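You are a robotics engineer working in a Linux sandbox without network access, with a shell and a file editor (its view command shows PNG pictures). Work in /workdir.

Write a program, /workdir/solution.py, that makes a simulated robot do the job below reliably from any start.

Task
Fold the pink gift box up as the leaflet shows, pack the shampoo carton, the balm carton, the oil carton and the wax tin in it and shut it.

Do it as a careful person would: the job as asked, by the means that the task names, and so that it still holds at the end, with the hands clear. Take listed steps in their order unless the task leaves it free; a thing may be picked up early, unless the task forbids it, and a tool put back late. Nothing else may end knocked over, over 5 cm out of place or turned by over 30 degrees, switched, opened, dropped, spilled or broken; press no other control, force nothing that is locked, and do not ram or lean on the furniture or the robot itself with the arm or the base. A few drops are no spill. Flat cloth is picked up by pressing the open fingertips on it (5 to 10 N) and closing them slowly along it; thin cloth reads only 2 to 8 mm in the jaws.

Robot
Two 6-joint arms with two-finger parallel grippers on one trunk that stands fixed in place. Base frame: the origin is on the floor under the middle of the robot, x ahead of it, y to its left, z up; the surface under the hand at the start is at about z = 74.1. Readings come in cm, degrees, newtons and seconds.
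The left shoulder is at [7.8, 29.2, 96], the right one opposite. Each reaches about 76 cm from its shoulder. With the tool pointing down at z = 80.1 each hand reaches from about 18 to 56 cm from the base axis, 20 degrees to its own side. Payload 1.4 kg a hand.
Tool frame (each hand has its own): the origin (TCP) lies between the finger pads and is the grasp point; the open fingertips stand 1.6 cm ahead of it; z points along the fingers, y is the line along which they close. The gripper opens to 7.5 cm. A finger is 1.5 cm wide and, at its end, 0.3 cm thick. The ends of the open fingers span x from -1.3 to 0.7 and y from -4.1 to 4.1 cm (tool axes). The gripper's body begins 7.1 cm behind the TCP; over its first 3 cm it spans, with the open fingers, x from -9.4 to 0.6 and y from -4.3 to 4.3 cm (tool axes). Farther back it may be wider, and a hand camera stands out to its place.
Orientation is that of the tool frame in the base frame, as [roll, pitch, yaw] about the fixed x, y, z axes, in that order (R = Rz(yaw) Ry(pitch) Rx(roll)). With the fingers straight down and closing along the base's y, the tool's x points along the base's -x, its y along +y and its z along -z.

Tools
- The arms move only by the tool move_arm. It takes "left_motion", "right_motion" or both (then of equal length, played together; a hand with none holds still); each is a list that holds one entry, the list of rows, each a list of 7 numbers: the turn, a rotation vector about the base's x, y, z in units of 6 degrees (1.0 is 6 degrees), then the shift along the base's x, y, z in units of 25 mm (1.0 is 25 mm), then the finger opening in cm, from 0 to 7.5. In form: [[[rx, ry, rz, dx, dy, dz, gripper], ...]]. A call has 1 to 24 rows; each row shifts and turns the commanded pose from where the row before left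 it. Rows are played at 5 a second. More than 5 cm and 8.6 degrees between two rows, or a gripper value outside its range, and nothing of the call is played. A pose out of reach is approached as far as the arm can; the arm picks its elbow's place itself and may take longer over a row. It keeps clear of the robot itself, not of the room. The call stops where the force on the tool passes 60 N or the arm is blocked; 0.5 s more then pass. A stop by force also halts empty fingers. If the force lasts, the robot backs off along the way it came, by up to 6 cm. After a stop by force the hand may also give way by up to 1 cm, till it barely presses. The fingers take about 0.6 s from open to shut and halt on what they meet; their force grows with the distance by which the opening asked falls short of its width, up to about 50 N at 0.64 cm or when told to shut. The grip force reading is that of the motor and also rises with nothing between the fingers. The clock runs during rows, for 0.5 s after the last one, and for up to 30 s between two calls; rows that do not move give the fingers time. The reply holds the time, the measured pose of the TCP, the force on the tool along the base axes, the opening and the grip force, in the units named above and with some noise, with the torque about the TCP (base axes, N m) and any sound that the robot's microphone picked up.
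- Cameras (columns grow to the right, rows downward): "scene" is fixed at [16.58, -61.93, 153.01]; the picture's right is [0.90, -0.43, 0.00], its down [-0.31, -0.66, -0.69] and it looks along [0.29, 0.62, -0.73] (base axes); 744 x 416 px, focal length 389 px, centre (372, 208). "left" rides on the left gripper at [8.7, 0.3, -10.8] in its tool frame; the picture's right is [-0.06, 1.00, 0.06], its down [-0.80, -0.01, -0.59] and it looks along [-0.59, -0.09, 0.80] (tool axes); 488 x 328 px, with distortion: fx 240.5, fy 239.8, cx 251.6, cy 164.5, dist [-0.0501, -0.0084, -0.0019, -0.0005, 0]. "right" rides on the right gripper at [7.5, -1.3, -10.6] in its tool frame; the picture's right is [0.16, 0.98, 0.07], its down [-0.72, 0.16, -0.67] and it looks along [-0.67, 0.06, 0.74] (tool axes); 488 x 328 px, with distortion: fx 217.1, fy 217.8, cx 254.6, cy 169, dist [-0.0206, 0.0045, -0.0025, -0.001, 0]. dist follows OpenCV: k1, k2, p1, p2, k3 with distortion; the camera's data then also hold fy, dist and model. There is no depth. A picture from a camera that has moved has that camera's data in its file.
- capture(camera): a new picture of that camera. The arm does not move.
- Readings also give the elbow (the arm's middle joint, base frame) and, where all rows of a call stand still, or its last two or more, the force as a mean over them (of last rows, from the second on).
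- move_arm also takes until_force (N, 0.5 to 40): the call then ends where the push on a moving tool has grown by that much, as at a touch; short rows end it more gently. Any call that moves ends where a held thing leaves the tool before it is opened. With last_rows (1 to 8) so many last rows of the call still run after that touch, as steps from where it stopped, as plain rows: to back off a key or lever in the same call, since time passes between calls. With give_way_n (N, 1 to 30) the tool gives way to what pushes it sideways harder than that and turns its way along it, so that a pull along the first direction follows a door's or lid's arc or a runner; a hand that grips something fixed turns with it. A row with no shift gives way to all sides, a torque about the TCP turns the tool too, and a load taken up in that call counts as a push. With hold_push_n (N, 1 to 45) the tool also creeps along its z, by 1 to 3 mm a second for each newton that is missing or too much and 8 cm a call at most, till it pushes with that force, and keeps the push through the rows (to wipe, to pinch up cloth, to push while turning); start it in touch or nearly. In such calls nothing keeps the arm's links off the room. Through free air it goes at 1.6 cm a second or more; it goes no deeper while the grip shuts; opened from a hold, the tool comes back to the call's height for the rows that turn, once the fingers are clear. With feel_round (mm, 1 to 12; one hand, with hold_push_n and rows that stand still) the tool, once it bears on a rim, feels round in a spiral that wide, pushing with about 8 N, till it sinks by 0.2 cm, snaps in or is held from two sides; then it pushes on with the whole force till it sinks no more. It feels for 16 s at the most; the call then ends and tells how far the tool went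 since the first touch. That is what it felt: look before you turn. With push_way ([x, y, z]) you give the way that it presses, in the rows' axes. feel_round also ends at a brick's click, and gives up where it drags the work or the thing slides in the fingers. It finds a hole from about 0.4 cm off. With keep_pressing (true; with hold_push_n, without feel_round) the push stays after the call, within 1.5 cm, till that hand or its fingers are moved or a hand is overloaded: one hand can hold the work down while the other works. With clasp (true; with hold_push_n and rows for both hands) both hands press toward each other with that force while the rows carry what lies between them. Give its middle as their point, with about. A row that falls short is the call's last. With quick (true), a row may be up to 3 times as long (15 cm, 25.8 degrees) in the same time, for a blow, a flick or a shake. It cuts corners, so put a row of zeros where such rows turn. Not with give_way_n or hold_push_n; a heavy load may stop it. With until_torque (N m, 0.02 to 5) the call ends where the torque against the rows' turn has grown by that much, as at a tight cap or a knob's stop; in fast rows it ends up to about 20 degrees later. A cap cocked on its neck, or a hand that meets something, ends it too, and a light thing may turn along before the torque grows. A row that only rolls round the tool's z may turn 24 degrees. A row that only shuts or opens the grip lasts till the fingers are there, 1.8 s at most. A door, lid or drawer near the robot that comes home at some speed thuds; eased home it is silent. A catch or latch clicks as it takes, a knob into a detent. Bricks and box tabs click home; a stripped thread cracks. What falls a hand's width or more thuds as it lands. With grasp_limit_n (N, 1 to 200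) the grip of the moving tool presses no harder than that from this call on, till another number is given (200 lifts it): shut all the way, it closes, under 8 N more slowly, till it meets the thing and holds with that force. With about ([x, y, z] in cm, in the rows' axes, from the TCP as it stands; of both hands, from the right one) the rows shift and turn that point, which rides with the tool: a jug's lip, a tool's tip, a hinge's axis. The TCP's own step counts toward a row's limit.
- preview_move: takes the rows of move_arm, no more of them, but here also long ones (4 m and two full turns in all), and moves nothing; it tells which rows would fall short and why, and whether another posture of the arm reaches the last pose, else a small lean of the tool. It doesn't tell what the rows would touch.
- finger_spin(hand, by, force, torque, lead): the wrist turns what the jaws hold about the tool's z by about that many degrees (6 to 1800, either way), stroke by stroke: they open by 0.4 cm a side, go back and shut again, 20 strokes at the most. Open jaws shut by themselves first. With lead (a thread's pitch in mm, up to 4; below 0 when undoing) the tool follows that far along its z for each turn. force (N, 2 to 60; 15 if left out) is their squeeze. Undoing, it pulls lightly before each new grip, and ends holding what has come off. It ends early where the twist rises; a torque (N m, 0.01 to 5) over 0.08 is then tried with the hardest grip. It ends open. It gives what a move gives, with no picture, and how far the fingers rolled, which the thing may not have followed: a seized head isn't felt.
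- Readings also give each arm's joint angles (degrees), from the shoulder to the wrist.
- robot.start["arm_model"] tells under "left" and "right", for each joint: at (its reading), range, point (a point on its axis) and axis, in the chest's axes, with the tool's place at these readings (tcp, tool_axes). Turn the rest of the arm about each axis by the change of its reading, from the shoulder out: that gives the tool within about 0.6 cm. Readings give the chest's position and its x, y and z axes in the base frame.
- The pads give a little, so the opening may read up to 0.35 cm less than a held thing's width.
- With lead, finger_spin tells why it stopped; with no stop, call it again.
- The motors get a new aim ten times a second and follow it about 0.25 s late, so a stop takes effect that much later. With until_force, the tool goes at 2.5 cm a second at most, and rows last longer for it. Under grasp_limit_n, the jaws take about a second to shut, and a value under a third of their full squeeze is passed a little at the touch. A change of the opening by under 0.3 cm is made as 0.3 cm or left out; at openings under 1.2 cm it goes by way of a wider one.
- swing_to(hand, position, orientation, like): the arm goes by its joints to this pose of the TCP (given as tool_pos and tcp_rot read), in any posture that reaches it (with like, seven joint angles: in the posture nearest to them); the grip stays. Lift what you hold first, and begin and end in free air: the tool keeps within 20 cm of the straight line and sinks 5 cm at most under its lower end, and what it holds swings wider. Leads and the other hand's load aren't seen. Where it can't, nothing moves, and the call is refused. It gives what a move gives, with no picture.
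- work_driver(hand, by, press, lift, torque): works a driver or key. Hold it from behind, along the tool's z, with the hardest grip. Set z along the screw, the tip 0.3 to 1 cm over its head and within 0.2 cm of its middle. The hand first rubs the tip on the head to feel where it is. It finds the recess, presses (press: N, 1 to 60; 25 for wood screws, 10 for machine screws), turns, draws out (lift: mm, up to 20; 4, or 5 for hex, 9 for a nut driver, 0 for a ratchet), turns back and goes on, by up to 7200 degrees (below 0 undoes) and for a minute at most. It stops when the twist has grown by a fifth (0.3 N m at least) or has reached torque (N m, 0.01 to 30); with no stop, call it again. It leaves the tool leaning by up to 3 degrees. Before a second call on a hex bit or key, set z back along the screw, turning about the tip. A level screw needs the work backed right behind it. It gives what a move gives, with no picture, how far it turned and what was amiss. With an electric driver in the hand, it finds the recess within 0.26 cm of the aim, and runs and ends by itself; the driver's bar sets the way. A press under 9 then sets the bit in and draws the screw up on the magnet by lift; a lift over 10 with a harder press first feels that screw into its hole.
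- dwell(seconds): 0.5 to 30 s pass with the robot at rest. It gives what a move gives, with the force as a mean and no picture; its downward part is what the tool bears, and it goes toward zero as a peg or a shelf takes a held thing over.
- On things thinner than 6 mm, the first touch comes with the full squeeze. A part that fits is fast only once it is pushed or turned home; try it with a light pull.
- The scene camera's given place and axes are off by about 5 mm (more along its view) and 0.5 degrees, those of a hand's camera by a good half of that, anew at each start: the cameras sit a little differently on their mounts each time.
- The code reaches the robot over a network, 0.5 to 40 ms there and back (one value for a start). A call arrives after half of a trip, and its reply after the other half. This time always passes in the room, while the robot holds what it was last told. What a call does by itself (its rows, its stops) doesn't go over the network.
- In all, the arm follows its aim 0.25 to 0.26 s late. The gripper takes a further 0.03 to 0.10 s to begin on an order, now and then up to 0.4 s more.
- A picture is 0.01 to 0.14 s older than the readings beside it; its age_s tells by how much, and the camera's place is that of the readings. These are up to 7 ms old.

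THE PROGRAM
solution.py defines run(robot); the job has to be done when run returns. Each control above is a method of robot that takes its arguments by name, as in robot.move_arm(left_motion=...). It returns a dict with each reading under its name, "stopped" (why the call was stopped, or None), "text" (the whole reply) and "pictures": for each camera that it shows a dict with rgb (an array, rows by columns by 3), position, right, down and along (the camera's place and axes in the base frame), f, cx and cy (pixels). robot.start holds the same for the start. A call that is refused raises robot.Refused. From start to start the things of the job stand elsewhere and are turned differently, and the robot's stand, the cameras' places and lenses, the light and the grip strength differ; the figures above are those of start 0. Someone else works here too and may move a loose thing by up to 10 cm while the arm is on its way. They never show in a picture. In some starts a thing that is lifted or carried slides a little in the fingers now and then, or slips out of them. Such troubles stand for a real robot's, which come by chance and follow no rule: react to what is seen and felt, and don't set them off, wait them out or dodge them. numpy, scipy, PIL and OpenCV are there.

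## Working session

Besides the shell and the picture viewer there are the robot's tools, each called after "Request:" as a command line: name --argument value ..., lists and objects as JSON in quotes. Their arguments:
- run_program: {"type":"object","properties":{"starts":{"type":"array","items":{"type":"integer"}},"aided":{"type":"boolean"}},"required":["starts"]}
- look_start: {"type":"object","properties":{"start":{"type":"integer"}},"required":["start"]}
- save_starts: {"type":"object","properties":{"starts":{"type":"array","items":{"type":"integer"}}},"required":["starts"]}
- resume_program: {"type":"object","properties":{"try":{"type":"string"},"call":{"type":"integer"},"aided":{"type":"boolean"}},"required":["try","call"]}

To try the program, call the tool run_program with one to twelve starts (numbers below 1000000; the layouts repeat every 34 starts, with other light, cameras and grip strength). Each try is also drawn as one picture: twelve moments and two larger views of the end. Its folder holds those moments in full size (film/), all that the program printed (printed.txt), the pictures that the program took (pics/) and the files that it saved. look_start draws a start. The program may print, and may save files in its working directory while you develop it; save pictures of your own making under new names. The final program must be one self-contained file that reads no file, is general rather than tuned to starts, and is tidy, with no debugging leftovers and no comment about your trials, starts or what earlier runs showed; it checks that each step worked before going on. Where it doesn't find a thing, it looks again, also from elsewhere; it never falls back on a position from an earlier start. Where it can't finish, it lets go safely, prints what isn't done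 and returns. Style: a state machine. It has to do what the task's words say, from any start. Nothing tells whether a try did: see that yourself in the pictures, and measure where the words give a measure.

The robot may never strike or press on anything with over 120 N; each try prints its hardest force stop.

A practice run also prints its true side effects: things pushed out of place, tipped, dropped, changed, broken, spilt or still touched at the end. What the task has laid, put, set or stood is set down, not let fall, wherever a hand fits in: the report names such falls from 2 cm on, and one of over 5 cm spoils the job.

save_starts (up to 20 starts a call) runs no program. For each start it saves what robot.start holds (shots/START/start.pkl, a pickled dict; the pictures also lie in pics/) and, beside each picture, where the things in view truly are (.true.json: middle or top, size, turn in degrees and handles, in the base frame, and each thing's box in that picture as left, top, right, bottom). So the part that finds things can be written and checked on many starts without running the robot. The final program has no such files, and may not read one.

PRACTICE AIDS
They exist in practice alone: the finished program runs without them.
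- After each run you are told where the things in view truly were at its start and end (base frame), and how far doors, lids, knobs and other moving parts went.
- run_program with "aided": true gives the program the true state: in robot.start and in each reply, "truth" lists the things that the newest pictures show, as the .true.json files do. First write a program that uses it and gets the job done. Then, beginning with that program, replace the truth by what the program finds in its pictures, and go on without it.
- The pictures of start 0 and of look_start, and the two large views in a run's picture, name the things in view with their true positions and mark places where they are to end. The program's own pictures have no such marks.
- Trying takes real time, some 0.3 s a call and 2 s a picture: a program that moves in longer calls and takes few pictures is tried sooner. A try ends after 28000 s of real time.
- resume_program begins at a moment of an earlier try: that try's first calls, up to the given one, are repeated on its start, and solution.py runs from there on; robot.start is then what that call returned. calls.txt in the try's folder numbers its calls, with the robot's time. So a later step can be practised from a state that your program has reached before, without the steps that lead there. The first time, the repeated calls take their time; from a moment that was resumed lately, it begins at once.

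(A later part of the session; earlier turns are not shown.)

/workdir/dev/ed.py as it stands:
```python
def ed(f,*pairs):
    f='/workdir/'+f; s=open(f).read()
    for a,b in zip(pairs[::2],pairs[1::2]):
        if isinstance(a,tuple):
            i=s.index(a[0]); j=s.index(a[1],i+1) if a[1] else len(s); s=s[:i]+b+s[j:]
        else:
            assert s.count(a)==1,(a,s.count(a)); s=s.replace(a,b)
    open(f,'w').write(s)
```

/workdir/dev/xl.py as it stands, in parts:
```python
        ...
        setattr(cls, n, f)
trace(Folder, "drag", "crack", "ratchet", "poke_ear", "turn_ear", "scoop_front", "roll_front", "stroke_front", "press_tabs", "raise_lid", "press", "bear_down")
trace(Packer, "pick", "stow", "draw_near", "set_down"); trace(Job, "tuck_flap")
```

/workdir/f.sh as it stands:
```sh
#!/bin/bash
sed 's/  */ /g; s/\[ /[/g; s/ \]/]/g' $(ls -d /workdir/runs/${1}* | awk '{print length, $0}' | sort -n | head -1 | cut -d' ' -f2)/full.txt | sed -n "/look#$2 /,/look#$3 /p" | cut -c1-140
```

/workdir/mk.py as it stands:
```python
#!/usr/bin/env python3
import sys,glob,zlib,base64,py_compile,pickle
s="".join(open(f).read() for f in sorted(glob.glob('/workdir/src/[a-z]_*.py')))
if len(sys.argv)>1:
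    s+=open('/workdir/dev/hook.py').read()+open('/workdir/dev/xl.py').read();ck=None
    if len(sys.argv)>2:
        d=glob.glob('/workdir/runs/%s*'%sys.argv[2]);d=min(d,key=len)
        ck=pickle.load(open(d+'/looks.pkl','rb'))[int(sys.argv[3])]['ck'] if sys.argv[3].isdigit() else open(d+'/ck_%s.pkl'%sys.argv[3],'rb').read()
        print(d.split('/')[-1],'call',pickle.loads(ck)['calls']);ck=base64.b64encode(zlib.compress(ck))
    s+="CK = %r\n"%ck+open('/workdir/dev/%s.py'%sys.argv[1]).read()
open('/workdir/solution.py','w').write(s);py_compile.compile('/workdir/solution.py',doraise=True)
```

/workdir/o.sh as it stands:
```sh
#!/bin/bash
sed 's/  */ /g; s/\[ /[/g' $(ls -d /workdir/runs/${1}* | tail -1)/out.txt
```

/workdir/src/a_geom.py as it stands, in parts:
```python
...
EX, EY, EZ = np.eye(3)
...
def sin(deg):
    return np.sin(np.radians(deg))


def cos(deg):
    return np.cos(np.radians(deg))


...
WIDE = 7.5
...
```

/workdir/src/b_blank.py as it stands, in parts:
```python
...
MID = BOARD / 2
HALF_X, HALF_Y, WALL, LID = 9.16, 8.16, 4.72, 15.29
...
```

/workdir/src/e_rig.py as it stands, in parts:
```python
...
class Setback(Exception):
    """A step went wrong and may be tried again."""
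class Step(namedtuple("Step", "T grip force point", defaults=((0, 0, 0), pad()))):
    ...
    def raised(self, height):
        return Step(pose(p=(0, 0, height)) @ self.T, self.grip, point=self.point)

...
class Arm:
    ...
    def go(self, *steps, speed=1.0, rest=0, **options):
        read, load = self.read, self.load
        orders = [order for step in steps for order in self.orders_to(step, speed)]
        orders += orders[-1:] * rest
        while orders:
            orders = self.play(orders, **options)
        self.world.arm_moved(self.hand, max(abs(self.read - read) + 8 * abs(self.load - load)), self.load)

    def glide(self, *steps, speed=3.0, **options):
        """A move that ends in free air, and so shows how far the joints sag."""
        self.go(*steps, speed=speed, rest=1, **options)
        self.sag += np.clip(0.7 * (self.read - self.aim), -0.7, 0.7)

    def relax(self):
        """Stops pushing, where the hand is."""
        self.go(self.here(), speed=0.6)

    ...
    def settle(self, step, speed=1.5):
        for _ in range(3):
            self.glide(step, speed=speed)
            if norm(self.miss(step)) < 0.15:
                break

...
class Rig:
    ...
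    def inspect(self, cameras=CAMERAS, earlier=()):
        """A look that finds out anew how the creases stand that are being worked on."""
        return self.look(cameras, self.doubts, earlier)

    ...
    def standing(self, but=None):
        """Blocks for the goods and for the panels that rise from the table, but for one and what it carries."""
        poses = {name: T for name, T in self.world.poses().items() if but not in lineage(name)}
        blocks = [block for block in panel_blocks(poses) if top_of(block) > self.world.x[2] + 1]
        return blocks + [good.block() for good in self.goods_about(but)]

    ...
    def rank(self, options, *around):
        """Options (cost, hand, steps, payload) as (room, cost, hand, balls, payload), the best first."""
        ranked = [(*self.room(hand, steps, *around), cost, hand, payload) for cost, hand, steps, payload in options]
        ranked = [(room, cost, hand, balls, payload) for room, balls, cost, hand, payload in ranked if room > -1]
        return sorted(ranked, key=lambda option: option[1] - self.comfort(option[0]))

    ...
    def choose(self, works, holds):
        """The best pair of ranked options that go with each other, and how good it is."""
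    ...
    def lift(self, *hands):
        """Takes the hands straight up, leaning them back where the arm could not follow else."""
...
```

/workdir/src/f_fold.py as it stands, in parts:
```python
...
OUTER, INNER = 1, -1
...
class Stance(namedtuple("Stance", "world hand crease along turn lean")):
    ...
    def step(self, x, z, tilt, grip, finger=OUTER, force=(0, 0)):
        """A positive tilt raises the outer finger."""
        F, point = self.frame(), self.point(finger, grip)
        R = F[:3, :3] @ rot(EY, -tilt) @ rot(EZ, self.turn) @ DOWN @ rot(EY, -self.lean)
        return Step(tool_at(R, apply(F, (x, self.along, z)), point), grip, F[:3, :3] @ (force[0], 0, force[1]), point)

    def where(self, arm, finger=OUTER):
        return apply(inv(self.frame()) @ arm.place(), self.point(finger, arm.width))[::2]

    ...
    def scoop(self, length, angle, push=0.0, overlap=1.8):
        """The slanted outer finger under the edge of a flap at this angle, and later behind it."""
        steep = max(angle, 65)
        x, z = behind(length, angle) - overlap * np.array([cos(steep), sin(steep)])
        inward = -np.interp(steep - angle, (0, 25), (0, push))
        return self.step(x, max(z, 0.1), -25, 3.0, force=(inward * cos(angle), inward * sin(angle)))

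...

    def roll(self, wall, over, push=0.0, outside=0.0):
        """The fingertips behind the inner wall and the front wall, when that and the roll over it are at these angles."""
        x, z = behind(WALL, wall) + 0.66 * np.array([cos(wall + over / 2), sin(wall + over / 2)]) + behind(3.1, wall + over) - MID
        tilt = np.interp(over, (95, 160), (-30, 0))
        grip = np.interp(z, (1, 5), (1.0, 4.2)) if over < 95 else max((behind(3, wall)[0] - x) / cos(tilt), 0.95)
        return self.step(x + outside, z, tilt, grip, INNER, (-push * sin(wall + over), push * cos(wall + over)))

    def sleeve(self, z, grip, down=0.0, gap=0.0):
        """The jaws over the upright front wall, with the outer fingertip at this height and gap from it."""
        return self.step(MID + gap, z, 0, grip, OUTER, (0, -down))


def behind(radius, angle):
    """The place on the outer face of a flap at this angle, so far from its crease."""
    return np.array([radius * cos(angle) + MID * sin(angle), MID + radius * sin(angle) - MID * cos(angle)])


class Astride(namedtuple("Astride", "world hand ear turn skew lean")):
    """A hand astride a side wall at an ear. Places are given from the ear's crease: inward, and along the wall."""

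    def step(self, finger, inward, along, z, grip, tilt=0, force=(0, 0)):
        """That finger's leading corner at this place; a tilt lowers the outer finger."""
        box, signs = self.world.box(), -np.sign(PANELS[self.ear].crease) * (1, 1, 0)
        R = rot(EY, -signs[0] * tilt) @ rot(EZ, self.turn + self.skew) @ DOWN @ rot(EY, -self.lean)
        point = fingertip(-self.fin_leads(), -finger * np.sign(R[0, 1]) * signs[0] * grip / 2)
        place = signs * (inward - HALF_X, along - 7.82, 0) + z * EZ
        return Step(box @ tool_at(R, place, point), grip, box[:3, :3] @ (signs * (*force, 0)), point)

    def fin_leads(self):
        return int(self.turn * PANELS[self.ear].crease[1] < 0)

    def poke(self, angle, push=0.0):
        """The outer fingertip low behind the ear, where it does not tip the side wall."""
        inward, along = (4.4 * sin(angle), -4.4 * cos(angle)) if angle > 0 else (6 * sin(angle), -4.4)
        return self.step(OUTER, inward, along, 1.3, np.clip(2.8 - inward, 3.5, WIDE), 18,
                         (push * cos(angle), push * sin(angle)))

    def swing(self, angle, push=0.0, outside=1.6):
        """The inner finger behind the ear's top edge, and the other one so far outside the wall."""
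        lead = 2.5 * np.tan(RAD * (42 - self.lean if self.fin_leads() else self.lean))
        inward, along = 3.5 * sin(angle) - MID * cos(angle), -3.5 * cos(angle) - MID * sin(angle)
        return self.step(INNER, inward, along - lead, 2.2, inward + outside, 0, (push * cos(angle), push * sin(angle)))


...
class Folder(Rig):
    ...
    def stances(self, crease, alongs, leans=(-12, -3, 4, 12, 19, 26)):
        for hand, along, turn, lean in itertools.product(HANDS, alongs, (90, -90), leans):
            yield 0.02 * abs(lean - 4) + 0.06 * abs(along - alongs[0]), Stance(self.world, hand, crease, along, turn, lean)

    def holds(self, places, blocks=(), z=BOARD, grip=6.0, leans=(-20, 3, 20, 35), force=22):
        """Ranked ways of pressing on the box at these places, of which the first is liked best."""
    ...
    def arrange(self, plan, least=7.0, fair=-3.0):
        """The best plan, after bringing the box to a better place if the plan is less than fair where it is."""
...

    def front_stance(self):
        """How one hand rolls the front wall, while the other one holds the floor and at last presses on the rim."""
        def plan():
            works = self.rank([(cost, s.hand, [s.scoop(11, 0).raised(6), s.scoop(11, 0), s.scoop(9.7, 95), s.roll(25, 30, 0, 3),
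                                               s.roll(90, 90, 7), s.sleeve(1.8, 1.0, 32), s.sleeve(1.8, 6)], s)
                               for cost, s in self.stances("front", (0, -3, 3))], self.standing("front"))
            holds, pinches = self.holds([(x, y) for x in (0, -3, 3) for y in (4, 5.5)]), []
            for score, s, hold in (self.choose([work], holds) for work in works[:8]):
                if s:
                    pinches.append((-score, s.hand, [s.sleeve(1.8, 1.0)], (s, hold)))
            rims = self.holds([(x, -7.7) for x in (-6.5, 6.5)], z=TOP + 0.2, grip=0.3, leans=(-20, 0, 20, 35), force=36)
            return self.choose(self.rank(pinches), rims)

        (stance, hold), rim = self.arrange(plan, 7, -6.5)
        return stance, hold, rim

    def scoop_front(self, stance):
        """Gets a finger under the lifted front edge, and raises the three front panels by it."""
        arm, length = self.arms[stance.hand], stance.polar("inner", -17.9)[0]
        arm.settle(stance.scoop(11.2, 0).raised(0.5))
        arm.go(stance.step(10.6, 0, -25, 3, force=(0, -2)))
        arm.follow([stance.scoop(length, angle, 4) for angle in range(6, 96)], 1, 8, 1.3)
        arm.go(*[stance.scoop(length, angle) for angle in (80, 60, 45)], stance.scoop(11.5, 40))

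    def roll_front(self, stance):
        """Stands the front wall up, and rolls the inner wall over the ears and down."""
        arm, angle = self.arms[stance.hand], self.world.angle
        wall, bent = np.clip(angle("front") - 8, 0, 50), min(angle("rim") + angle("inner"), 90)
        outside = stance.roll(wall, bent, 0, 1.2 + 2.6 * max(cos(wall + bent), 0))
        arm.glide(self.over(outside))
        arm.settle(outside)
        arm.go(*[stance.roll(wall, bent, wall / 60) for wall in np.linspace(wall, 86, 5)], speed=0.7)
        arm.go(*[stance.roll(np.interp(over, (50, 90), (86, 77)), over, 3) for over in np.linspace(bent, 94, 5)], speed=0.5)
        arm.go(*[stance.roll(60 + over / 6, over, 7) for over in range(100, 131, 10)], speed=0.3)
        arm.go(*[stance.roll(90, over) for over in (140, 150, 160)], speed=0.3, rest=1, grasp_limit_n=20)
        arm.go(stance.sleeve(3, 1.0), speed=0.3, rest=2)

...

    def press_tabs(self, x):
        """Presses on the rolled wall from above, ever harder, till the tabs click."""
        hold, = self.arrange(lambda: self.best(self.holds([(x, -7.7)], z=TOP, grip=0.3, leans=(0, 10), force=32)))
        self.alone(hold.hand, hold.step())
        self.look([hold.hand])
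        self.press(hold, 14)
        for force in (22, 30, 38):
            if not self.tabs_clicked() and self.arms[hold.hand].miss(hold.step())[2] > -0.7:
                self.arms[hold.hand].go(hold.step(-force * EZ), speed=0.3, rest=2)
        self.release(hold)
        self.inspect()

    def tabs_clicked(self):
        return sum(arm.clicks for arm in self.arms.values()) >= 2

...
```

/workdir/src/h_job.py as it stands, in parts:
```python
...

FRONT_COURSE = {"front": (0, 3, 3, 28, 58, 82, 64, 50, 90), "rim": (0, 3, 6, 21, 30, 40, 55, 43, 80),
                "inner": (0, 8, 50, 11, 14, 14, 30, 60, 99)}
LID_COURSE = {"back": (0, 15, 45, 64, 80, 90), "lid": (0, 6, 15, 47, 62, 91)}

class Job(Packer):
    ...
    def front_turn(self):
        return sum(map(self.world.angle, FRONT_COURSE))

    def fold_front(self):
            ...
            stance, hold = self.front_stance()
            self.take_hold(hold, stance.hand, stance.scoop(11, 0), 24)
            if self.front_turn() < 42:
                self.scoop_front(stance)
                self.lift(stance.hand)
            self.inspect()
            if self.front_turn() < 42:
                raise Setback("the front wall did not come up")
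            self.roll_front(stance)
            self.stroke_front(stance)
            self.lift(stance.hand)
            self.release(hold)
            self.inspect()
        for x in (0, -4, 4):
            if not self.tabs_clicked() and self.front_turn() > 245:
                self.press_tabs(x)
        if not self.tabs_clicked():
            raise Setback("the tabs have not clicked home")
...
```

```bash
cd /workdir && cat > /tmp/e.py <<'EOF'
exec(open('dev/ed.py').read())
ed('src/f_fold.py',
('    def front_stance','    def scoop_front'), '''    def front_stance(self):
        def plan():
            works = self.rank([(cost, s.hand, [s.scoop(11, 0).raised(6), s.scoop(11, 0), s.scoop(9.7, 95), s.roll(25, 30, 1, 0, 3),
                                               s.roll(90, 90, 4.2, 7), s.sleeve(1.8, 1.0, 32), s.sleeve(1.8, 6)], s)
                               for cost, s in self.stances("front", (0, -2, 2))], self.standing("front"))
            return self.choose(works, self.holds([(x, y) for x in (0, -3, 3) for y in (4, 5.5)]))

        return self.arrange(plan, 7, -4.5)

''',
('    def roll(self, wall','    def sleeve'), '''    def roll(self, wall, over, grip=None, push=0.0, outside=0.0):
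        """The inner fingertip behind the inner wall, when the front wall and the roll over it are at these angles.

        With no grip given, the outer one is against the front wall."""
        x, z = behind(WALL, wall) + 0.66 * np.array([cos(wall + over / 2), sin(wall + over / 2)]) + behind(3.1, wall + over) - MID
        tilt = -25 if grip else np.interp(over, (95, 160), (-25, 0))
        return self.step(x + outside, z, tilt, grip or max((behind(3, wall)[0] - x) / cos(tilt), 0.95), INNER,
                         (-push * sin(wall + over), push * cos(wall + over)))

''',
('    def roll_front','    def press_tabs'), '''    def raise_front(self, stance, grip):
        """Stands the front wall up; tells how far the inner wall is rolled over."""
        arm, angle = self.arms[stance.hand], self.world.angle
        start, over = np.clip(angle("front") - 8, 0, 50), min(angle("rim") + angle("inner"), 90)
        outside = stance.roll(start, over, grip, 0, 1.2 + 2.6 * max(cos(start + over), 0))
        arm.glide(self.over(outside))
        arm.settle(outside)
        arm.go(*[stance.roll(wall, over, grip, wall / 60) for wall in np.linspace(start, min(86, 165 - over), 5)], speed=0.7)
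        return over

    def curl_front(self, stance):
        """Bends the rim's crease far over, clear of the ears, so that it will not keep the tabs from going home."""
        arm, start = self.arms[stance.hand], self.raise_front(stance, 1)
        arm.go(*[stance.roll(85, over, 1, 3) for over in np.linspace(start, 75, 4)], speed=0.5)
        for wall, over in ((65, 94), (45, 110), (25, 128), (10, 144)):
            arm.go(stance.roll(wall, over, 1)._replace(force=-7 * EZ), speed=0.4)
        arm.go(stance.roll(25, 100, 1), stance.roll(25, 60, 1))

    def roll_front(self, stance):
        """Rolls the inner wall over the ears and down."""
        arm, start = self.arms[stance.hand], self.raise_front(stance, 4.2)
        arm.go(*[stance.roll(min(86, 170 - over), over, 4.2, 3) for over in np.linspace(start, 94, 3)], speed=0.5)
        arm.go(*[stance.roll(60 + over / 6, over, push=7) for over in range(100, 131, 10)], speed=0.3)
        arm.go(*[stance.roll(90, over) for over in (140, 150, 160)], speed=0.3, rest=1, grasp_limit_n=20)
        arm.go(stance.sleeve(3, 1.0), speed=0.3, rest=2)

    def stroke_front(self, stance):
        """Pinches the rolled wall shut and strokes it downward, which sets the tabs in their slots."""
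        arm = self.arms[stance.hand]
        if not self.tabs_clicked():
            arm.go(stance.sleeve(1.8, 2.8, gap=0.6), speed=0.4, rest=1)
            arm.go(stance.sleeve(2.2, 1.0)._replace(grip=0), speed=0.3, rest=3, grasp_limit_n=12)
        for down in (14, 20, 26, 32):
            if not self.tabs_clicked() and stance.where(arm)[1] > 0.9 and arm.width > 0.5:
                arm.go(stance.sleeve(1.8, 1.0, down)._replace(grip=0), speed=0.2, rest=1)
        shut = 0.5 < arm.width < 1.4 and stance.where(arm)[1] < 3.8
        arm.relax()
        arm.go(stance.sleeve(max(stance.where(arm)[1], 1.8), 6.8, gap=0.6), speed=0.5, grasp_limit_n=200)
        if not shut:
            raise Setback("the front wall did not roll over")

''')
ed('src/h_job.py','''            self.roll_front(stance)
''','''            if self.front_turn() - world.angle("front") < 62:
                self.curl_front(stance)
                self.lift(stance.hand)
                self.inspect()
            self.roll_front(stance)
''',
('FRONT_COURSE = ','LID_COURSE = '), '''FRONT_COURSE = {"front": (0, 3, 3, 28, 20, 58, 82, 50, 90), "rim": (0, 3, 6, 18, 60, 30, 42, 55, 80),
                "inner": (0, 8, 50, 12, 18, 14, 16, 55, 99)}
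''')
EOF
python3 /tmp/e.py && sed -i 's/"stroke_front", /"stroke_front", "curl_front", /' dev/xl.py && ./mk.py x1 055 fold_ears
```

```text
055_start14 call 410
```

Request:
resume_program --try "055_start14" --call 410 --aided true

```text
start 14: the program ran to its end; ended at 719 s after 109 calls; force stops 0; side effects: care box is still touched; care box inner is still touched; picture: runs/059_start14/film.png
truly, at the start (base frame, cm): pink gift box middle [39.6, -3.4, 74.2], turned -9.0 degrees; shampoo carton middle [37.3, -35.5, 75.2], turned -90.0 degrees; pink gift box inside top [39.6, -3.3, 74.4], turned -9.0 degrees; balm carton middle [54.0, 34.3, 75.1], turned 18.0 degrees; oil carton middle [52.1, -31.5, 75.1], turned -6.0 degrees; wax tin middle [44.3, 46.0, 75.2], turned -179.0 degrees; pink gift box left lid wing middle [32.6, 18.8, 74.2], turned to 0.0 degrees (shut 90.0, open 0.0); pink gift box lid middle [42.9, 16.8, 74.2], turned to 0.0 degrees (shut 90.0, open 0.0); pink gift box left back ear middle [29.9, 8.8, 74.2], turned to 0.0 degrees (shut 90.0, open 0.0); pink gift box lid flap middle [44.4, 26.3, 74.2], turned to 0.0 degrees (shut 90.0, open 0.0); pink gift box back wall middle [41.3, 7.0, 74.2], turned to -0.0 degrees (shut 90.0, open 0.0); pink gift box left front ear middle [26.5, -12.2, 74.2], turned to -0.0 degrees (shut 90.0, open 0.0); pink gift box wall top middle [37.5, -16.5, 74.2], turned to -0.0 degrees (shut 90.0, open 0.0); pink gift box right lid wing middle [53.3, 15.5, 74.2], turned to 0.0 degrees (shut 90.0, open 0.0); pink gift box front wall middle [37.9, -13.8, 74.2], turned to -0.0 degrees (shut 90.0, open 0.0); pink gift box inner wall middle [37.0, -19.1, 74.2], turned to 0.0 degrees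 (shut 90.0, open 0.0)
truly, at the end (base frame, cm): pink gift box middle [39.8, -6.0, 74.2], turned 1.0 degrees; shampoo carton middle [37.3, -35.5, 75.2], turned -90.0 degrees; pink gift box inside top [39.8, -5.8, 74.4], turned 1.0 degrees; balm carton middle [54.0, 34.3, 75.1], turned 18.0 degrees; oil carton middle [52.1, -31.5, 75.1], turned -6.0 degrees; wax tin middle [44.3, 46.0, 75.2], turned -179.0 degrees; pink gift box wall top middle [39.9, -14.0, 79.0], turned to 75.8 degrees (shut 90.0, open 0.0); pink gift box inner wall middle [39.9, -11.4, 78.9], turned to 22.8 degrees (shut 90.0, open 0.0); pink gift box left back ear middle [33.0, 1.7, 76.7], turned to 91.1 degrees (shut 90.0, open 0.0); pink gift box front wall middle [39.9, -14.3, 76.6], turned to 87.5 degrees (shut 90.0, open 0.0); pink gift box right front ear middle [46.3, -13.0, 76.7], turned to 103.3 degrees (shut 90.0, open 0.0); pink gift box back wall middle [39.6, 4.5, 74.2], turned to 0.1 degrees (shut 90.0, open 0.0); pink gift box left side middle [30.5, -6.2, 76.6], turned to 87.8 degrees (shut 90.0, open 0.0); pink gift box left front ear middle [33.5, -13.3, 76.7], turned to 102.7 degrees (shut 90.0, open 0.0); pink gift box right back ear middle [46.2, 1.8, 76.7], turned to 92.9 degrees (shut 90.0, open 0.0); pink gift box right side middle [49.0, -5.8, 76.6], turned to 87.9 degrees (shut 90.0, open 0.0)
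truly, parts that move: pink gift box left lid wing turns from 90 (shut) to 0 (open) degrees: 0 at the start, 0 to 0.1 on the way, 0.1 at the end; pink gift box lid turns from 90 (shut) to 0 (open) degrees: 0 at the start, 0 to 0.1 on the way, 0 at the end; pink gift box left back ear turns from 90 (shut) to 0 (open) degrees: 0 at the start, 0 to 91.4 on the way, 91.1 at the end; pink gift box lid flap turns from 90 (shut) to 0 (open) degrees: 0 at the start, 0 to 0 on the way, 0 at the end; pink gift box back wall turns from 90 (shut) to 0 (open) degrees: -0 at the start, -0.1 to 0.5 on the way, 0.1 at the end; pink gift box left front ear turns from 90 (shut) to 0 (open) degrees: -0 at the start, -0 to 113.4 on the way, 102.7 at the end; pink gift box wall top turns from 90 (shut) to 0 (open) degrees: -0 at the start, -0 to 123.3 on the way, 75.8 at the end; pink gift box right lid wing turns from 90 (shut) to 0 (open) degrees: 0 at the start, 0 to 0.1 on the way, 0.1 at the end
```

```bash
cd /workdir && ./o.sh | cut -c1-160 | tail -70;  ./f.sh 059 3 5 | grep -v "^ l \[" | grep "=\|>>"
```

```text
== fold_front
 crack right rim -1.5 90 12 5.1 30
 look#1 c427 rs 0.88 [-0.9 -1.6 0.1 -2.5] rim:-3/0 front:2/0 inner:8/6
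 press left [-3.0, 5.5, 0.3] 300 35 6.0 24
 scoop_front right front 2 90 4
 look#3 c452 lrs 0.82 [-0.8 -1.5 0.1 -2.6] rim:9/17 front:31/30 inner:20/13
 curl_front right front 2 90 4
 look#4 c467 lrs 0.80 [-0.9 -1.6 0.1 -2.6] rim:52/62 front:27/26 inner:25/13
 roll_front right front 2 90 4
 stroke_front right front 2 90 4
SETBACK the front wall did not roll over stroke_front ['fold_front', 'f', 'stroke_front']
 cpu 34
== recover
 look#5 c491 lrs 0.87 [-1. -1.6 0.1 -2.4] rim:41/62 front:29/29 inner:39/13
 cpu 4
== fold_front
 look#6 c496 lrs 0.84 [-1. -1.6 0.1 -2.4] rim:42/62 inner:35/13
 press left [-3.0, 5.5, 0.3] 300 35 6.0 24
 look#7 c502 lrs 0.84 [-1. -1.6 0.1 -2.5] rim:54/62 front:32/29 inner:21/13
 roll_front right front 2 90 4
 stroke_front right front 2 90 4
SETBACK the front wall did not roll over stroke_front ['fold_front', 'f', 'stroke_front']
 cpu 33
END call 519 t=719 be-=91 fe-=103 rim=76 front=88 inner=23 s-=88 be+=93 fe+=103 s+=88 box=39.8,-6.0,1,t0
 r [2. -7.7 7.8] m [-0. -0.6 -0.5] F [1 2 1] g0.9/0 rim=23 front=81 inner=16
 r [2.1 -5.3 7.] m [0.1 0. 0.4] F [-3 0 -5] g0.9/1 fe-=95 rim=35 front=91 inner=25
 r [2.3 -6.8 6.6] m [0.3 0.3 0.3] F [0 0 -7] g1.0/2 fe-=92 rim=52 front=75 inner=28
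 r [2.2 -8.9 5.] m [0.2 -0.3 -0.5] F [0 1 -5] g0.9/0 rim=89 front=41 inner=26
 r [2.2 -10. 3.6] m [0.2 -0.3 -0.6] F [-2 -1 -5] g0.9/1 rim=109 front=19
 r [2.3 -10.4 2.3] m [0.3 -0.4 -0.7] F [0 0 -3] g0.9/1 rim=123 front=2
 r [2.1 -13.1 5.6] m [0.1 0. -0.] F [2 -1 0] g0.9/0 rim=62 front=26 inner=13
 r [2. -6.1 6.1] m [0. -0.9 -0.3] F [2 1 -2] g4.2/0 rim=80 front=68
 r [2.2 -6.5 5.9] m [0.2 -0.6 -0.] F [-1 1 -2] g4.2/0 rim=86 front=61 inner=15
 r [2.2 -7. 5.] m [0.2 -1.4 1.4] F [2 1 -12] g3.3/1 fe-=97 rim=91 inner=22 s-=89 fe+=98 s+=89
 r [2.2 -8.5 5.2] m [0.2 -0.2 2.2] F [-1 -2 -7] g1.4/0 fe-=94 rim=93 front=57 fe+=96
 r [2.2 -9.9 5.1] m [0.2 -1. 3.3] F [2 3 -14] g2.8/0 fe-=100 fe+=102
 r [2.2 -8.2 5.1] m [0.2 0.1 2.9] F [0 0 -8] g0.0/0 fe-=90 rim=95 front=51 inner=20 fe+=92
 r [2. -8.1 5.4] m [-0.1 -0.4 0.4] F [0 1 -1] g0.0/0 rim=91 front=49 inner=18 s-=84 s+=82
 r [2.2 -9.7 6.] m [0.2 -0.8 0.6] F [-1 0 -1] g6.8/0 fe-=92 rim=74 front=42 inner=13 fe+=94
== recover
 r [2.1 -6.7 6.4] m [0. -0.4 0.5] F [1 2 1] g6.8/1 rim=68 front=39
 r [2.3 -6.9 6.7] m [0.1 -0.3 0.3] F [1 1 0] g7.5/0 rim=65 front=33
 r [2.5 -7.3 10.] m [0.2 -0.4 0.5] F [0 0 0] g7.5/0 rim=62 front=29
```

```bash
cd /workdir && cat > /tmp/e.py <<'EOF'
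exec(open('dev/ed.py').read())
ed('src/f_fold.py',
'''s.roll(25, 30, 1, 0, 3),
                                               s.roll(90, 90, 4.2, 7), s.sleeve(1.8, 1.0, 32), s.sleeve(1.8, 6)], s)''',
'''s.curl(25, 30, 3),
                                               s.prop(20), s.prop(86, -42), s.sleeve(1.8, 1.0, 32), s.sleeve(1.8, 6)], s)''',
('    def roll(self, wall','    def sleeve'), '''    def curl(self, wall, over, outside=0.0, force=(0, 0)):
        """The fingertips behind the inner wall, when the front wall and the roll over it are at these angles."""
        x, z = on_roll(wall, over)
        return self.step(x + outside, z, -25, 1.0, INNER, force)

    def prop(self, wall, tilt=-30, grip=WIDE, push=0.0, outside=0.0):
        """The outer finger behind the top of the front wall, when that is at this angle."""
        x, z = behind(WALL, wall) - 0.8 * np.array([cos(max(wall, 60)), sin(max(wall, 60))])
        return self.step(x + outside, max(z, 0.2), tilt, grip, OUTER, (-push, 0))

    def roll(self, wall, over, push=0.0):
        """The inner fingertip behind the inner wall, and the outer one against the front wall."""
        (x, z), tilt = on_roll(wall, over), np.interp(over, (95, 160), (-20, 0))
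        return self.step(x, z, tilt, max((behind(3, wall)[0] - x) / cos(tilt), 0.95), INNER,
                         (-push * sin(wall + over), push * cos(wall + over)))

''',
'class Astride(', '''def on_roll(wall, over):
    """The place where a finger bends the inner wall, when the front wall and the roll over it are at these angles."""
    return behind(WALL, wall) + 0.66 * np.array([cos(wall + over / 2), sin(wall + over / 2)]) + behind(3.1, wall + over) - MID


class Astride(''',
('    def raise_front','    def stroke_front'), '''    def curl_front(self, stance):
        """Stands the front wall up and bends its rim far over, so that the rim will not keep the tabs from going home."""
        arm, angle = self.arms[stance.hand], self.world.angle
        start, bent = np.clip(angle("front") - 8, 0, 50), angle("rim") + angle("inner")
        outside = stance.curl(start, bent, 1.2 + 2.6 * max(cos(start + bent), 0))
        arm.glide(self.over(outside))
        arm.settle(outside)
        arm.go(*[stance.curl(wall, bent, 0, (-wall / 60, 0)) for wall in np.linspace(start, 88, 5)], speed=0.7)
        arm.go(*[stance.curl(86, over, 0, (-3 * cos(over), -3 * sin(over))) for over in np.linspace(bent, 75, 4)], speed=0.5)
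        arm.go(*[stance.curl(wall, 152 - 0.9 * wall, 0, (0, -7)) for wall in (65, 45, 30, 20)], speed=0.4, rest=2)
        arm.go(stance.curl(25, 100), stance.curl(25, 60))

    def roll_front(self, stance):
        """Props the front wall upright, and rolls the inner wall over the ears and down."""
        arm, start = self.arms[stance.hand], np.clip(self.world.angle("front") - 5, 12, 50)
        arm.glide(self.over(stance.prop(start, outside=1.8)))
        arm.settle(stance.prop(start, outside=1.8))
        arm.go(*[stance.prop(wall, push=2.5) for wall in np.linspace(start, 86, 5)], speed=0.6)
        arm.go(stance.prop(86, -42, WIDE, 2.5), stance.prop(86, -42, 5.0, 2.5), speed=0.6, rest=1)
        arm.go(stance.prop(86, -22, 4.2, 1.5), speed=0.4)
        arm.go(*[stance.roll(85, over, 7) for over in range(100, 131, 10)], speed=0.3)
        arm.go(*[stance.roll(90, over) for over in (140, 150, 160)], speed=0.3, rest=1, grasp_limit_n=20)
        arm.go(stance.sleeve(3, 1.0), speed=0.3, rest=2)

''')
EOF
python3 /tmp/e.py && ./mk.py x1 055 fold_ears
```

```text
055_start14 call 410
```

Request:
resume_program --try "055_start14" --call 410 --aided true

```text
start 14: the program ran to its end; ended at 732 s after 116 calls; force stops 0; side effects: care box is still touched; care box front is still touched; picture: runs/060_start14/film.png
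truly, at the start (base frame, cm): pink gift box middle [39.6, -3.4, 74.2], turned -9.0 degrees; shampoo carton middle [37.3, -35.5, 75.2], turned -90.0 degrees; pink gift box inside top [39.6, -3.3, 74.4], turned -9.0 degrees; balm carton middle [54.0, 34.3, 75.1], turned 18.0 degrees; oil carton middle [52.1, -31.5, 75.1], turned -6.0 degrees; wax tin middle [44.3, 46.0, 75.2], turned -179.0 degrees; pink gift box left lid wing middle [32.6, 18.8, 74.2], turned to 0.0 degrees (shut 90.0, open 0.0); pink gift box lid middle [42.9, 16.8, 74.2], turned to 0.0 degrees (shut 90.0, open 0.0); pink gift box left back ear middle [29.9, 8.8, 74.2], turned to 0.0 degrees (shut 90.0, open 0.0); pink gift box lid flap middle [44.4, 26.3, 74.2], turned to 0.0 degrees (shut 90.0, open 0.0); pink gift box back wall middle [41.3, 7.0, 74.2], turned to -0.0 degrees (shut 90.0, open 0.0); pink gift box left front ear middle [26.5, -12.2, 74.2], turned to -0.0 degrees (shut 90.0, open 0.0); pink gift box wall top middle [37.5, -16.5, 74.2], turned to -0.0 degrees (shut 90.0, open 0.0); pink gift box right lid wing middle [53.3, 15.5, 74.2], turned to 0.0 degrees (shut 90.0, open 0.0); pink gift box front wall middle [37.9, -13.8, 74.2], turned to -0.0 degrees (shut 90.0, open 0.0); pink gift box inner wall middle [37.0, -19.1, 74.2], turned to 0.0 degrees (shut 90.0, open 0.0)
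truly, at the end (base frame, cm): pink gift box middle [39.7, -5.7, 74.2], turned 1.0 degrees; shampoo carton middle [37.3, -35.5, 75.2], turned -90.0 degrees; pink gift box inside top [39.7, -5.6, 74.4], turned 1.0 degrees; balm carton middle [54.0, 34.3, 75.1], turned 18.0 degrees; oil carton middle [52.1, -31.5, 75.1], turned -6.0 degrees; wax tin middle [44.3, 46.0, 75.2], turned -179.0 degrees; pink gift box inner wall middle [39.9, -13.2, 79.9], turned to 36.3 degrees (shut 90.0, open 0.0); pink gift box left back ear middle [32.8, 1.9, 76.8], turned to 91.1 degrees (shut 90.0, open 0.0); pink gift box wall top middle [40.0, -15.6, 78.8], turned to 57.9 degrees (shut 90.0, open 0.0); pink gift box front wall middle [40.0, -14.8, 76.4], turned to 66.6 degrees (shut 90.0, open 0.0); pink gift box right front ear middle [46.5, -13.5, 77.0], turned to 88.5 degrees (shut 90.0, open 0.0); pink gift box back wall middle [39.5, 4.8, 74.2], turned to 0.0 degrees (shut 90.0, open 0.0); pink gift box left side middle [30.4, -6.0, 76.6], turned to 84.2 degrees (shut 90.0, open 0.0); pink gift box left front ear middle [33.4, -13.8, 76.9], turned to 88.7 degrees (shut 90.0, open 0.0); pink gift box right side middle [49.2, -5.5, 76.6], turned to 82.3 degrees (shut 90.0, open 0.0); pink gift box right back ear middle [46.4, 2.1, 76.9], turned to 92.9 degrees (shut 90.0, open 0.0)
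truly, parts that move: pink gift box left lid wing turns from 90 (shut) to 0 (open) degrees: 0 at the start, 0 to 0.1 on the way, 0.1 at the end; pink gift box lid turns from 90 (shut) to 0 (open) degrees: 0 at the start, 0 to 0.1 on the way, -0 at the end; pink gift box left back ear turns from 90 (shut) to 0 (open) degrees: 0 at the start, 0 to 91.4 on the way, 91.1 at the end; pink gift box lid flap turns from 90 (shut) to 0 (open) degrees: 0 at the start, 0 to 0 on the way, 0 at the end; pink gift box back wall turns from 90 (shut) to 0 (open) degrees: -0 at the start, -0.1 to 0.3 on the way, 0 at the end; pink gift box left front ear turns from 90 (shut) to 0 (open) degrees: -0 at the start, -0 to 94.1 on the way, 88.7 at the end; pink gift box wall top turns from 90 (shut) to 0 (open) degrees: -0 at the start, -0 to 112.4 on the way, 57.9 at the end; pink gift box right lid wing turns from 90 (shut) to 0 (open) degrees: 0 at the start, 0 to 0.1 on the way, 0.1 at the end
```

```bash
cd /workdir && ./o.sh | cut -c1-160 | tail -70;  ./f.sh 060 3 5 | grep -v "^ l \[" | grep "=\|>>"
```

```text
== fold_front
 crack right rim -1.5 90 12 5.1 30
 look#1 c427 rs 0.88 [-0.9 -1.6 0.1 -2.5] rim:-3/0 front:2/0 inner:8/6
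 press left [-3.0, 5.5, 0.3] 300 35 6.0 24
 scoop_front right front 2 90 4
 look#3 c455 lrs 0.81 [-0.9 -1.5 0.1 -2.6] rim:8/18 front:32/30 inner:20/12
 curl_front right front 2 90 4
 look#4 c467 lrs 0.81 [-0.9 -1.6 0.1 -2.6] rim:50/57 front:30/28 inner:22/12
 roll_front right front 2 90 4
 stroke_front right front 2 90 4
SETBACK the front wall did not roll over stroke_front ['fold_front', 'f', 'stroke_front']
 cpu 35
== recover
 look#5 c496 lrs 0.87 [-0.9 -1.6 0.1 -2. ] rim:61/58 front:51/50 inner:27/33 fe+:94/89
 cpu 4
== fold_front
 look#6 c501 lrs 0.84 [-0.9 -1.6 0.1 -2.1] inner:26/33
 press left [-3.0, 5.5, 0.3] 300 35 6.0 24
 look#7 c508 lrs 0.83 [-0.9 -1.6 0.1 -2.3] rim:60/58 front:51/50 inner:29/33
 roll_front right front 2 90 4
 stroke_front right front 2 90 4
SETBACK the front wall did not roll over stroke_front ['fold_front', 'f', 'stroke_front']
 cpu 37
END call 526 t=732 be-=91 fe-=89 rim=58 front=67 inner=36 s-=84 be+=93 fe+=88 s+=82 box=39.7,-5.7,1,t0
 r [2. -7.5 8.2] m [0. -0.5 -0.2] F [3 2 -1] g1.0/0 rim=24 front=81 inner=15
 r [2.2 -5.1 7.2] m [0.2 0.2 0.6] F [-2 1 -4] g1.0/1 fe-=94 rim=36 front=91 inner=24
 r [2.3 -10.1 3.4] m [0.3 -0.3 -0.4] F [0 -1 -3] g1.0/1 fe-=92 rim=112 front=12
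 r [2.1 -13.1 5.8] m [0.1 0. 0.2] F [0 0 1] g1.0/0 rim=57 front=28 inner=12
 r [1.9 -9.1 3.4] m [-0.1 -0.5 -0.7] F [2 3 4] g7.5/2 front=76
 r [1.8 -8.7 3.6] m [-0.2 -0.1 -0.4] F [1 1 0] g5.1/1 front=84
 r [1.9 -8.5 4.3] m [-0.1 0. 0.2] F [0 1 -3] g4.3/0 fe-=94 rim=64 front=88 inner=16 fe+=97
 r [2.2 -5.5 4.8] m [0.2 -0.1 1.3] F [1 -2 -13] g3.4/9 fe-=89 rim=67 front=84 inner=39 s-=85 fe+=92 s+=86
 r [2. -6.3 4.3] m [0. -0. 2.2] F [0 0 -6] g2.2/12 rim=86 front=87 inner=35 s-=89 fe+=89 s+=89
 r [2.1 -8. 4.3] m [0.1 0.3 1.3] F [2 2 -4] g1.9/16 rim=91
 r [2.1 -9. 4.2] m [0.1 -0.1 2.4] F [1 2 -8] g2.8/0 fe-=93 rim=94 front=91 inner=30 fe+=93
 r [2.3 -8. 4.2] m [0.3 0.3 2.] F [1 0 -6] g1.9/13 fe-=90 rim=96 front=88 fe+=90
 r [2.2 -8. 3.7] m [0.2 0.3 1.9] F [1 1 -21] g1.6/8 rim=98 inner=49
 r [2.2 -8. 3.3] m [0.2 0.3 1.5] F [3 0 -25] g1.4/12 inner=60
 r [2. -7.8 3.3] m [0.1 -0.1 0.6] F [5 2 0] g1.5/12 inner=62
 r [2.2 -10.1 3.7] m [0.2 -1.2 0.3] F [1 2 0] g6.8/1 rim=58 front=68 inner=33 s-=84 s+=82
== recover
 r [2. -7.2 3.6] m [-0.1 -0.5 -0.] F [4 2 0] g6.8/0 front=62
 r [2.1 -7.4 3.8] m [0.1 -0.2 0.2] F [0 1 0] g7.5/0 front=50
```

```bash
cd /workdir && cat > /tmp/e.py <<'EOF'
exec(open('dev/ed.py').read())
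ed('src/f_fold.py',
('    def roll(self, wall','    def sleeve'), '',
('def on_roll','class Astride('), '',
'        x, z = on_roll(wall, over)\n', '        x, z = behind(WALL, wall) + 0.66 * np.array([cos(wall + over / 2), sin(wall + over / 2)]) + behind(3.1, wall + over) - MID\n',
('        arm.go(stance.prop(86, -22, 4.2','        shut = 0.5'), '''        arm.go(stance.prop(86, -22, 4.5, 1.5), speed=0.4)
        for down in (2, 7, 12, 18):
            if stance.where(arm, INNER)[1] > 2.6:
                arm.go(stance.sleeve(2.4, 3.3, down, 0.7), speed=0.3, rest=1)

    def stroke_front(self, stance):
        """Pinches the rolled wall shut and strokes it downward, which sets the tabs in their slots."""
        arm = self.arms[stance.hand]
        arm.go(stance.sleeve(2.0, 1.0, 5)._replace(grip=0), speed=0.3, rest=3, grasp_limit_n=20)
        for down in (14, 20, 26, 32):
            if not self.tabs_clicked() and stance.where(arm)[1] > 0.9 and arm.width > 0.5:
                arm.go(stance.sleeve(1.8, 1.0, down)._replace(grip=0), speed=0.2, rest=1)
''')
EOF
python3 /tmp/e.py && ./mk.py x1 055 fold_ears
```

```text
055_start14 call 410
```

Request:
resume_program --try "055_start14" --call 410 --aided true

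```text
start 14: the program ran to its end; ended at 725 s after 115 calls; force stops 0; side effects: care box is still touched; care box front is still touched; picture: runs/061_start14/film.png
truly, at the start (base frame, cm): pink gift box middle [39.6, -3.4, 74.2], turned -9.0 degrees; shampoo carton middle [37.3, -35.5, 75.2], turned -90.0 degrees; pink gift box inside top [39.6, -3.3, 74.4], turned -9.0 degrees; balm carton middle [54.0, 34.3, 75.1], turned 18.0 degrees; oil carton middle [52.1, -31.5, 75.1], turned -6.0 degrees; wax tin middle [44.3, 46.0, 75.2], turned -179.0 degrees; pink gift box left lid wing middle [32.6, 18.8, 74.2], turned to 0.0 degrees (shut 90.0, open 0.0); pink gift box lid middle [42.9, 16.8, 74.2], turned to 0.0 degrees (shut 90.0, open 0.0); pink gift box left back ear middle [29.9, 8.8, 74.2], turned to 0.0 degrees (shut 90.0, open 0.0); pink gift box lid flap middle [44.4, 26.3, 74.2], turned to 0.0 degrees (shut 90.0, open 0.0); pink gift box back wall middle [41.3, 7.0, 74.2], turned to -0.0 degrees (shut 90.0, open 0.0); pink gift box left front ear middle [26.5, -12.2, 74.2], turned to -0.0 degrees (shut 90.0, open 0.0); pink gift box wall top middle [37.5, -16.5, 74.2], turned to -0.0 degrees (shut 90.0, open 0.0); pink gift box right lid wing middle [53.3, 15.5, 74.2], turned to 0.0 degrees (shut 90.0, open 0.0); pink gift box front wall middle [37.9, -13.8, 74.2], turned to -0.0 degrees (shut 90.0, open 0.0); pink gift box inner wall middle [37.0, -19.1, 74.2], turned to 0.0 degrees (shut 90.0, open 0.0)
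truly, at the end (base frame, cm): pink gift box middle [39.7, -5.4, 74.2], turned 2.0 degrees; shampoo carton middle [37.3, -35.5, 75.2], turned -90.0 degrees; pink gift box inside top [39.7, -5.3, 74.4], turned 2.0 degrees; balm carton middle [54.0, 34.3, 75.1], turned 18.0 degrees; oil carton middle [52.1, -31.5, 75.1], turned -6.0 degrees; wax tin middle [44.3, 46.0, 75.2], turned -179.0 degrees; pink gift box inner wall middle [39.9, -12.6, 79.3], turned to 48.9 degrees (shut 90.0, open 0.0); pink gift box front wall middle [40.0, -14.4, 76.4], turned to 68.7 degrees (shut 90.0, open 0.0); pink gift box left back ear middle [32.8, 2.1, 76.8], turned to 91.1 degrees (shut 90.0, open 0.0); pink gift box wall top middle [40.0, -15.1, 78.9], turned to 58.7 degrees (shut 90.0, open 0.0); pink gift box right front ear middle [46.4, -13.2, 76.9], turned to 87.2 degrees (shut 90.0, open 0.0); pink gift box back wall middle [39.4, 5.1, 74.2], turned to 0.0 degrees (shut 90.0, open 0.0); pink gift box left side middle [30.3, -5.7, 76.6], turned to 84.5 degrees (shut 90.0, open 0.0); pink gift box left front ear middle [33.5, -13.5, 76.9], turned to 88.3 degrees (shut 90.0, open 0.0); pink gift box right side middle [49.1, -5.2, 76.6], turned to 84.6 degrees (shut 90.0, open 0.0); pink gift box right back ear middle [46.2, 2.4, 76.8], turned to 92.8 degrees (shut 90.0, open 0.0)
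truly, parts that move: pink gift box left lid wing turns from 90 (shut) to 0 (open) degrees: 0 at the start, 0 to 0.1 on the way, 0.1 at the end; pink gift box lid turns from 90 (shut) to 0 (open) degrees: 0 at the start, 0 to 0.1 on the way, -0 at the end; pink gift box left back ear turns from 90 (shut) to 0 (open) degrees: 0 at the start, 0 to 91.4 on the way, 91.1 at the end; pink gift box lid flap turns from 90 (shut) to 0 (open) degrees: 0 at the start, 0 to 0 on the way, 0 at the end; pink gift box back wall turns from 90 (shut) to 0 (open) degrees: -0 at the start, -0.1 to 0.4 on the way, 0 at the end; pink gift box left front ear turns from 90 (shut) to 0 (open) degrees: -0 at the start, -0 to 94.1 on the way, 88.3 at the end; pink gift box wall top turns from 90 (shut) to 0 (open) degrees: -0 at the start, -0 to 116.5 on the way, 58.7 at the end; pink gift box right lid wing turns from 90 (shut) to 0 (open) degrees: 0 at the start, 0 to 0.1 on the way, 0.1 at the end
```

```bash
cd /workdir && ./o.sh | cut -c1-160 | tail -70;  ./f.sh 061 4 5 | grep -v "^ l \[" | grep "=\|>>"
```

```text
== fold_front
 crack right rim -1.5 90 12 5.1 30
 look#1 c428 rs 0.87 [-0.9 -1.6 0.1 -2.4] rim:-4/0 front:2/0 inner:8/5
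 press left [-3.0, 5.5, 0.3] 300 35 6.0 24
 scoop_front right front 2 90 4
 look#3 c457 lrs 0.83 [-0.9 -1.5 0.1 -2.5] rim:4/21 front:31/29 inner:27/11
 curl_front right front 2 90 4
 look#4 c469 lrs 0.80 [-0.9 -1.6 0.1 -2.5] rim:48/60 front:31/30 inner:26/11
 roll_front right front 2 90 4
 stroke_front right front 2 90 4
SETBACK the front wall did not roll over stroke_front ['fold_front', 'f', 'stroke_front']
 cpu 34
== recover
 look#5 c497 lrs 0.89 [-0.9 -1.6 0.1 -2.7] rim:61/60 front:50/50 inner:35/36 fe+:95/89
 cpu 4
== fold_front
 look#6 c502 lrs 0.83 [-0.9 -1.6 0.1 -2.8] fe-:94/89 fe+:95/89
 press left [-3.0, 5.5, 0.3] 300 35 6.0 24
 look#7 c508 lrs 0.80 [-0.9 -1.6 0.1 -2.9] fe-:94/89 rim:62/60 front:51/50 inner:31/36 fe+:95/89
 roll_front right front 2 90 4
 stroke_front right front 2 90 4
SETBACK the front wall did not roll over stroke_front ['fold_front', 'f', 'stroke_front']
 cpu 36
END call 525 t=725 be-=91 fe-=88 rim=59 front=69 inner=49 s-=85 be+=93 fe+=87 s+=85 box=39.7,-5.4,2,t0
 r [1.8 -9. 3.4] m [-0.2 -0.4 -0.6] F [1 4 0] g7.5/0 front=78
 r [1.8 -8.7 3.7] m [-0.2 -0.1 -0.3] F [1 2 -1] g5.0/1 front=84
 r [1.8 -8.6 4.2] m [-0.2 0. 0.2] F [1 2 -1] g4.6/0 fe-=94 rim=67 front=87 inner=13 fe+=98 s+=84
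 r [2. -8.6 4.3] m [0. 0.4 1.9] F [2 0 -7] g3.3/4 fe-=89 rim=88 front=85 inner=21 s-=89 fe+=93 s+=90
 r [2. -8.7 3.2] m [-0. 0.3 0.8] F [0 1 -10] g3.3/0 rim=94 front=88 inner=37
 r [2.2 -8.6 2.] m [0.2 0.4 -0.4] F [0 0 -6] g3.3/0 rim=98 inner=48 fe+=90
 r [2.2 -7.8 1.8] m [0.2 0.5 -0.2] F [-1 -1 -3] g2.1/17 rim=96 inner=62
 r [1.9 -7.4 1.7] m [-0.2 -0.1 0.2] F [4 0 3] g2.1/16 inner=64
 r [2.1 -9.9 2.] m [0.1 -1. 0.2] F [1 2 -1] g6.8/2 rim=60 front=69 inner=36 s-=84 s+=82
== recover
 r [2. -6.9 1.9] m [-0.1 -0.4 -0.1] F [1 1 0] g6.8/0 front=63 box=39.7,-5.7,1,t0
 r [2.3 -7.1 2.1] m [0.2 -0.2 0.3] F [1 1 0] g7.5/0 front=51
```

```bash
cd /workdir && cat > /tmp/e.py <<'EOF'
exec(open('dev/ed.py').read())
ed('src/f_fold.py',
('        arm.go(stance.sleeve(2.0, 1.0, 5)','        shut = 0.5'), '''        for squeeze in (20, 32, 45):
            if arm.width > 1.1 and not self.tabs_clicked():
                arm.go(stance.sleeve(1.8, 1.0)._replace(grip=0), speed=0.3, rest=4, grasp_limit_n=squeeze)
        for down in (14, 20, 26, 32):
            if not self.tabs_clicked() and stance.where(arm)[1] > 0.9 and arm.width > 0.5:
                arm.go(stance.sleeve(1.8, 1.0, down)._replace(grip=0), speed=0.2, rest=1, grasp_limit_n=16)
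''',
'''            if stance.where(arm, INNER)[1] > 2.6:
                arm.go(stance.sleeve(2.4, 3.3, down, 0.7), speed=0.3, rest=1)''',
'''            if stance.where(arm, INNER)[1] > 2.3:
                arm.go(stance.sleeve(2.2, 3.1, down, 0.7), speed=0.3, rest=1)''')
EOF
python3 /tmp/e.py && ./mk.py x1 055 fold_ears
```

```text
055_start14 call 410
```

Request:
resume_program --try "055_start14" --call 410 --aided true

```text
start 14: the program ran to its end; ended at 731 s after 121 calls; force stops 0; side effects: none; picture: runs/062_start14/film.png
truly, at the start (base frame, cm): pink gift box middle [39.6, -3.4, 74.2], turned -9.0 degrees; shampoo carton middle [37.3, -35.5, 75.2], turned -90.0 degrees; pink gift box inside top [39.6, -3.3, 74.4], turned -9.0 degrees; balm carton middle [54.0, 34.3, 75.1], turned 18.0 degrees; oil carton middle [52.1, -31.5, 75.1], turned -6.0 degrees; wax tin middle [44.3, 46.0, 75.2], turned -179.0 degrees; pink gift box left lid wing middle [32.6, 18.8, 74.2], turned to 0.0 degrees (shut 90.0, open 0.0); pink gift box lid middle [42.9, 16.8, 74.2], turned to 0.0 degrees (shut 90.0, open 0.0); pink gift box left back ear middle [29.9, 8.8, 74.2], turned to 0.0 degrees (shut 90.0, open 0.0); pink gift box lid flap middle [44.4, 26.3, 74.2], turned to 0.0 degrees (shut 90.0, open 0.0); pink gift box back wall middle [41.3, 7.0, 74.2], turned to -0.0 degrees (shut 90.0, open 0.0); pink gift box left front ear middle [26.5, -12.2, 74.2], turned to -0.0 degrees (shut 90.0, open 0.0); pink gift box wall top middle [37.5, -16.5, 74.2], turned to -0.0 degrees (shut 90.0, open 0.0); pink gift box right lid wing middle [53.3, 15.5, 74.2], turned to 0.0 degrees (shut 90.0, open 0.0); pink gift box front wall middle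 [37.9, -13.8, 74.2], turned to -0.0 degrees (shut 90.0, open 0.0); pink gift box inner wall middle [37.0, -19.1, 74.2], turned to 0.0 degrees (shut 90.0, open 0.0)
truly, at the end (base frame, cm): pink gift box middle [39.8, -5.2, 74.2], turned 1.0 degrees; shampoo carton middle [37.3, -35.5, 75.2], turned -90.0 degrees; pink gift box inside top [39.8, -5.0, 74.4], turned 1.0 degrees; balm carton middle [54.0, 34.3, 75.1], turned 18.0 degrees; oil carton middle [52.1, -31.5, 75.1], turned -6.0 degrees; wax tin middle [44.3, 46.0, 75.2], turned -179.0 degrees; pink gift box wall top middle [40.0, -13.0, 79.0], turned to 78.1 degrees (shut 90.0, open 0.0); pink gift box left back ear middle [33.0, 2.4, 76.6], turned to 91.0 degrees (shut 90.0, open 0.0); pink gift box inner wall middle [40.0, -12.7, 76.8], turned to 100.9 degrees (shut 90.0, open 0.0); pink gift box front wall middle [40.0, -13.4, 76.6], turned to 89.5 degrees (shut 90.0, open 0.0); pink gift box back wall middle [39.5, 5.3, 74.2], turned to 0.0 degrees (shut 90.0, open 0.0); pink gift box left side middle [30.6, -5.4, 76.6], turned to 88.6 degrees (shut 90.0, open 0.0); pink gift box right back ear middle [46.2, 2.7, 76.6], turned to 92.7 degrees (shut 90.0, open 0.0); pink gift box right side middle [49.0, -5.0, 76.6], turned to 88.6 degrees (shut 90.0, open 0.0); pink gift box left front ear middle [33.7, -13.2, 76.7], turned to 89.6 degrees (shut 90.0, open 0.0); pink gift box lid middle [39.3, 15.3, 74.2], turned to -0.0 degrees (shut 90.0, open 0.0)
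truly, parts that move: pink gift box left lid wing turns from 90 (shut) to 0 (open) degrees: 0 at the start, 0 to 0.1 on the way, 0.1 at the end; pink gift box lid turns from 90 (shut) to 0 (open) degrees: 0 at the start, 0 to 0.1 on the way, -0 at the end; pink gift box left back ear turns from 90 (shut) to 0 (open) degrees: 0 at the start, 0 to 91.4 on the way, 91 at the end; pink gift box lid flap turns from 90 (shut) to 0 (open) degrees: 0 at the start, 0 to 0 on the way, 0 at the end; pink gift box back wall turns from 90 (shut) to 0 (open) degrees: -0 at the start, -0.1 to 0.6 on the way, 0 at the end; pink gift box left front ear turns from 90 (shut) to 0 (open) degrees: -0 at the start, -0 to 95.7 on the way, 89.6 at the end; pink gift box wall top turns from 90 (shut) to 0 (open) degrees: -0 at the start, -0 to 116.2 on the way, 78.1 at the end; pink gift box right lid wing turns from 90 (shut) to 0 (open) degrees: 0 at the start, 0 to 0.1 on the way, 0.1 at the end
```

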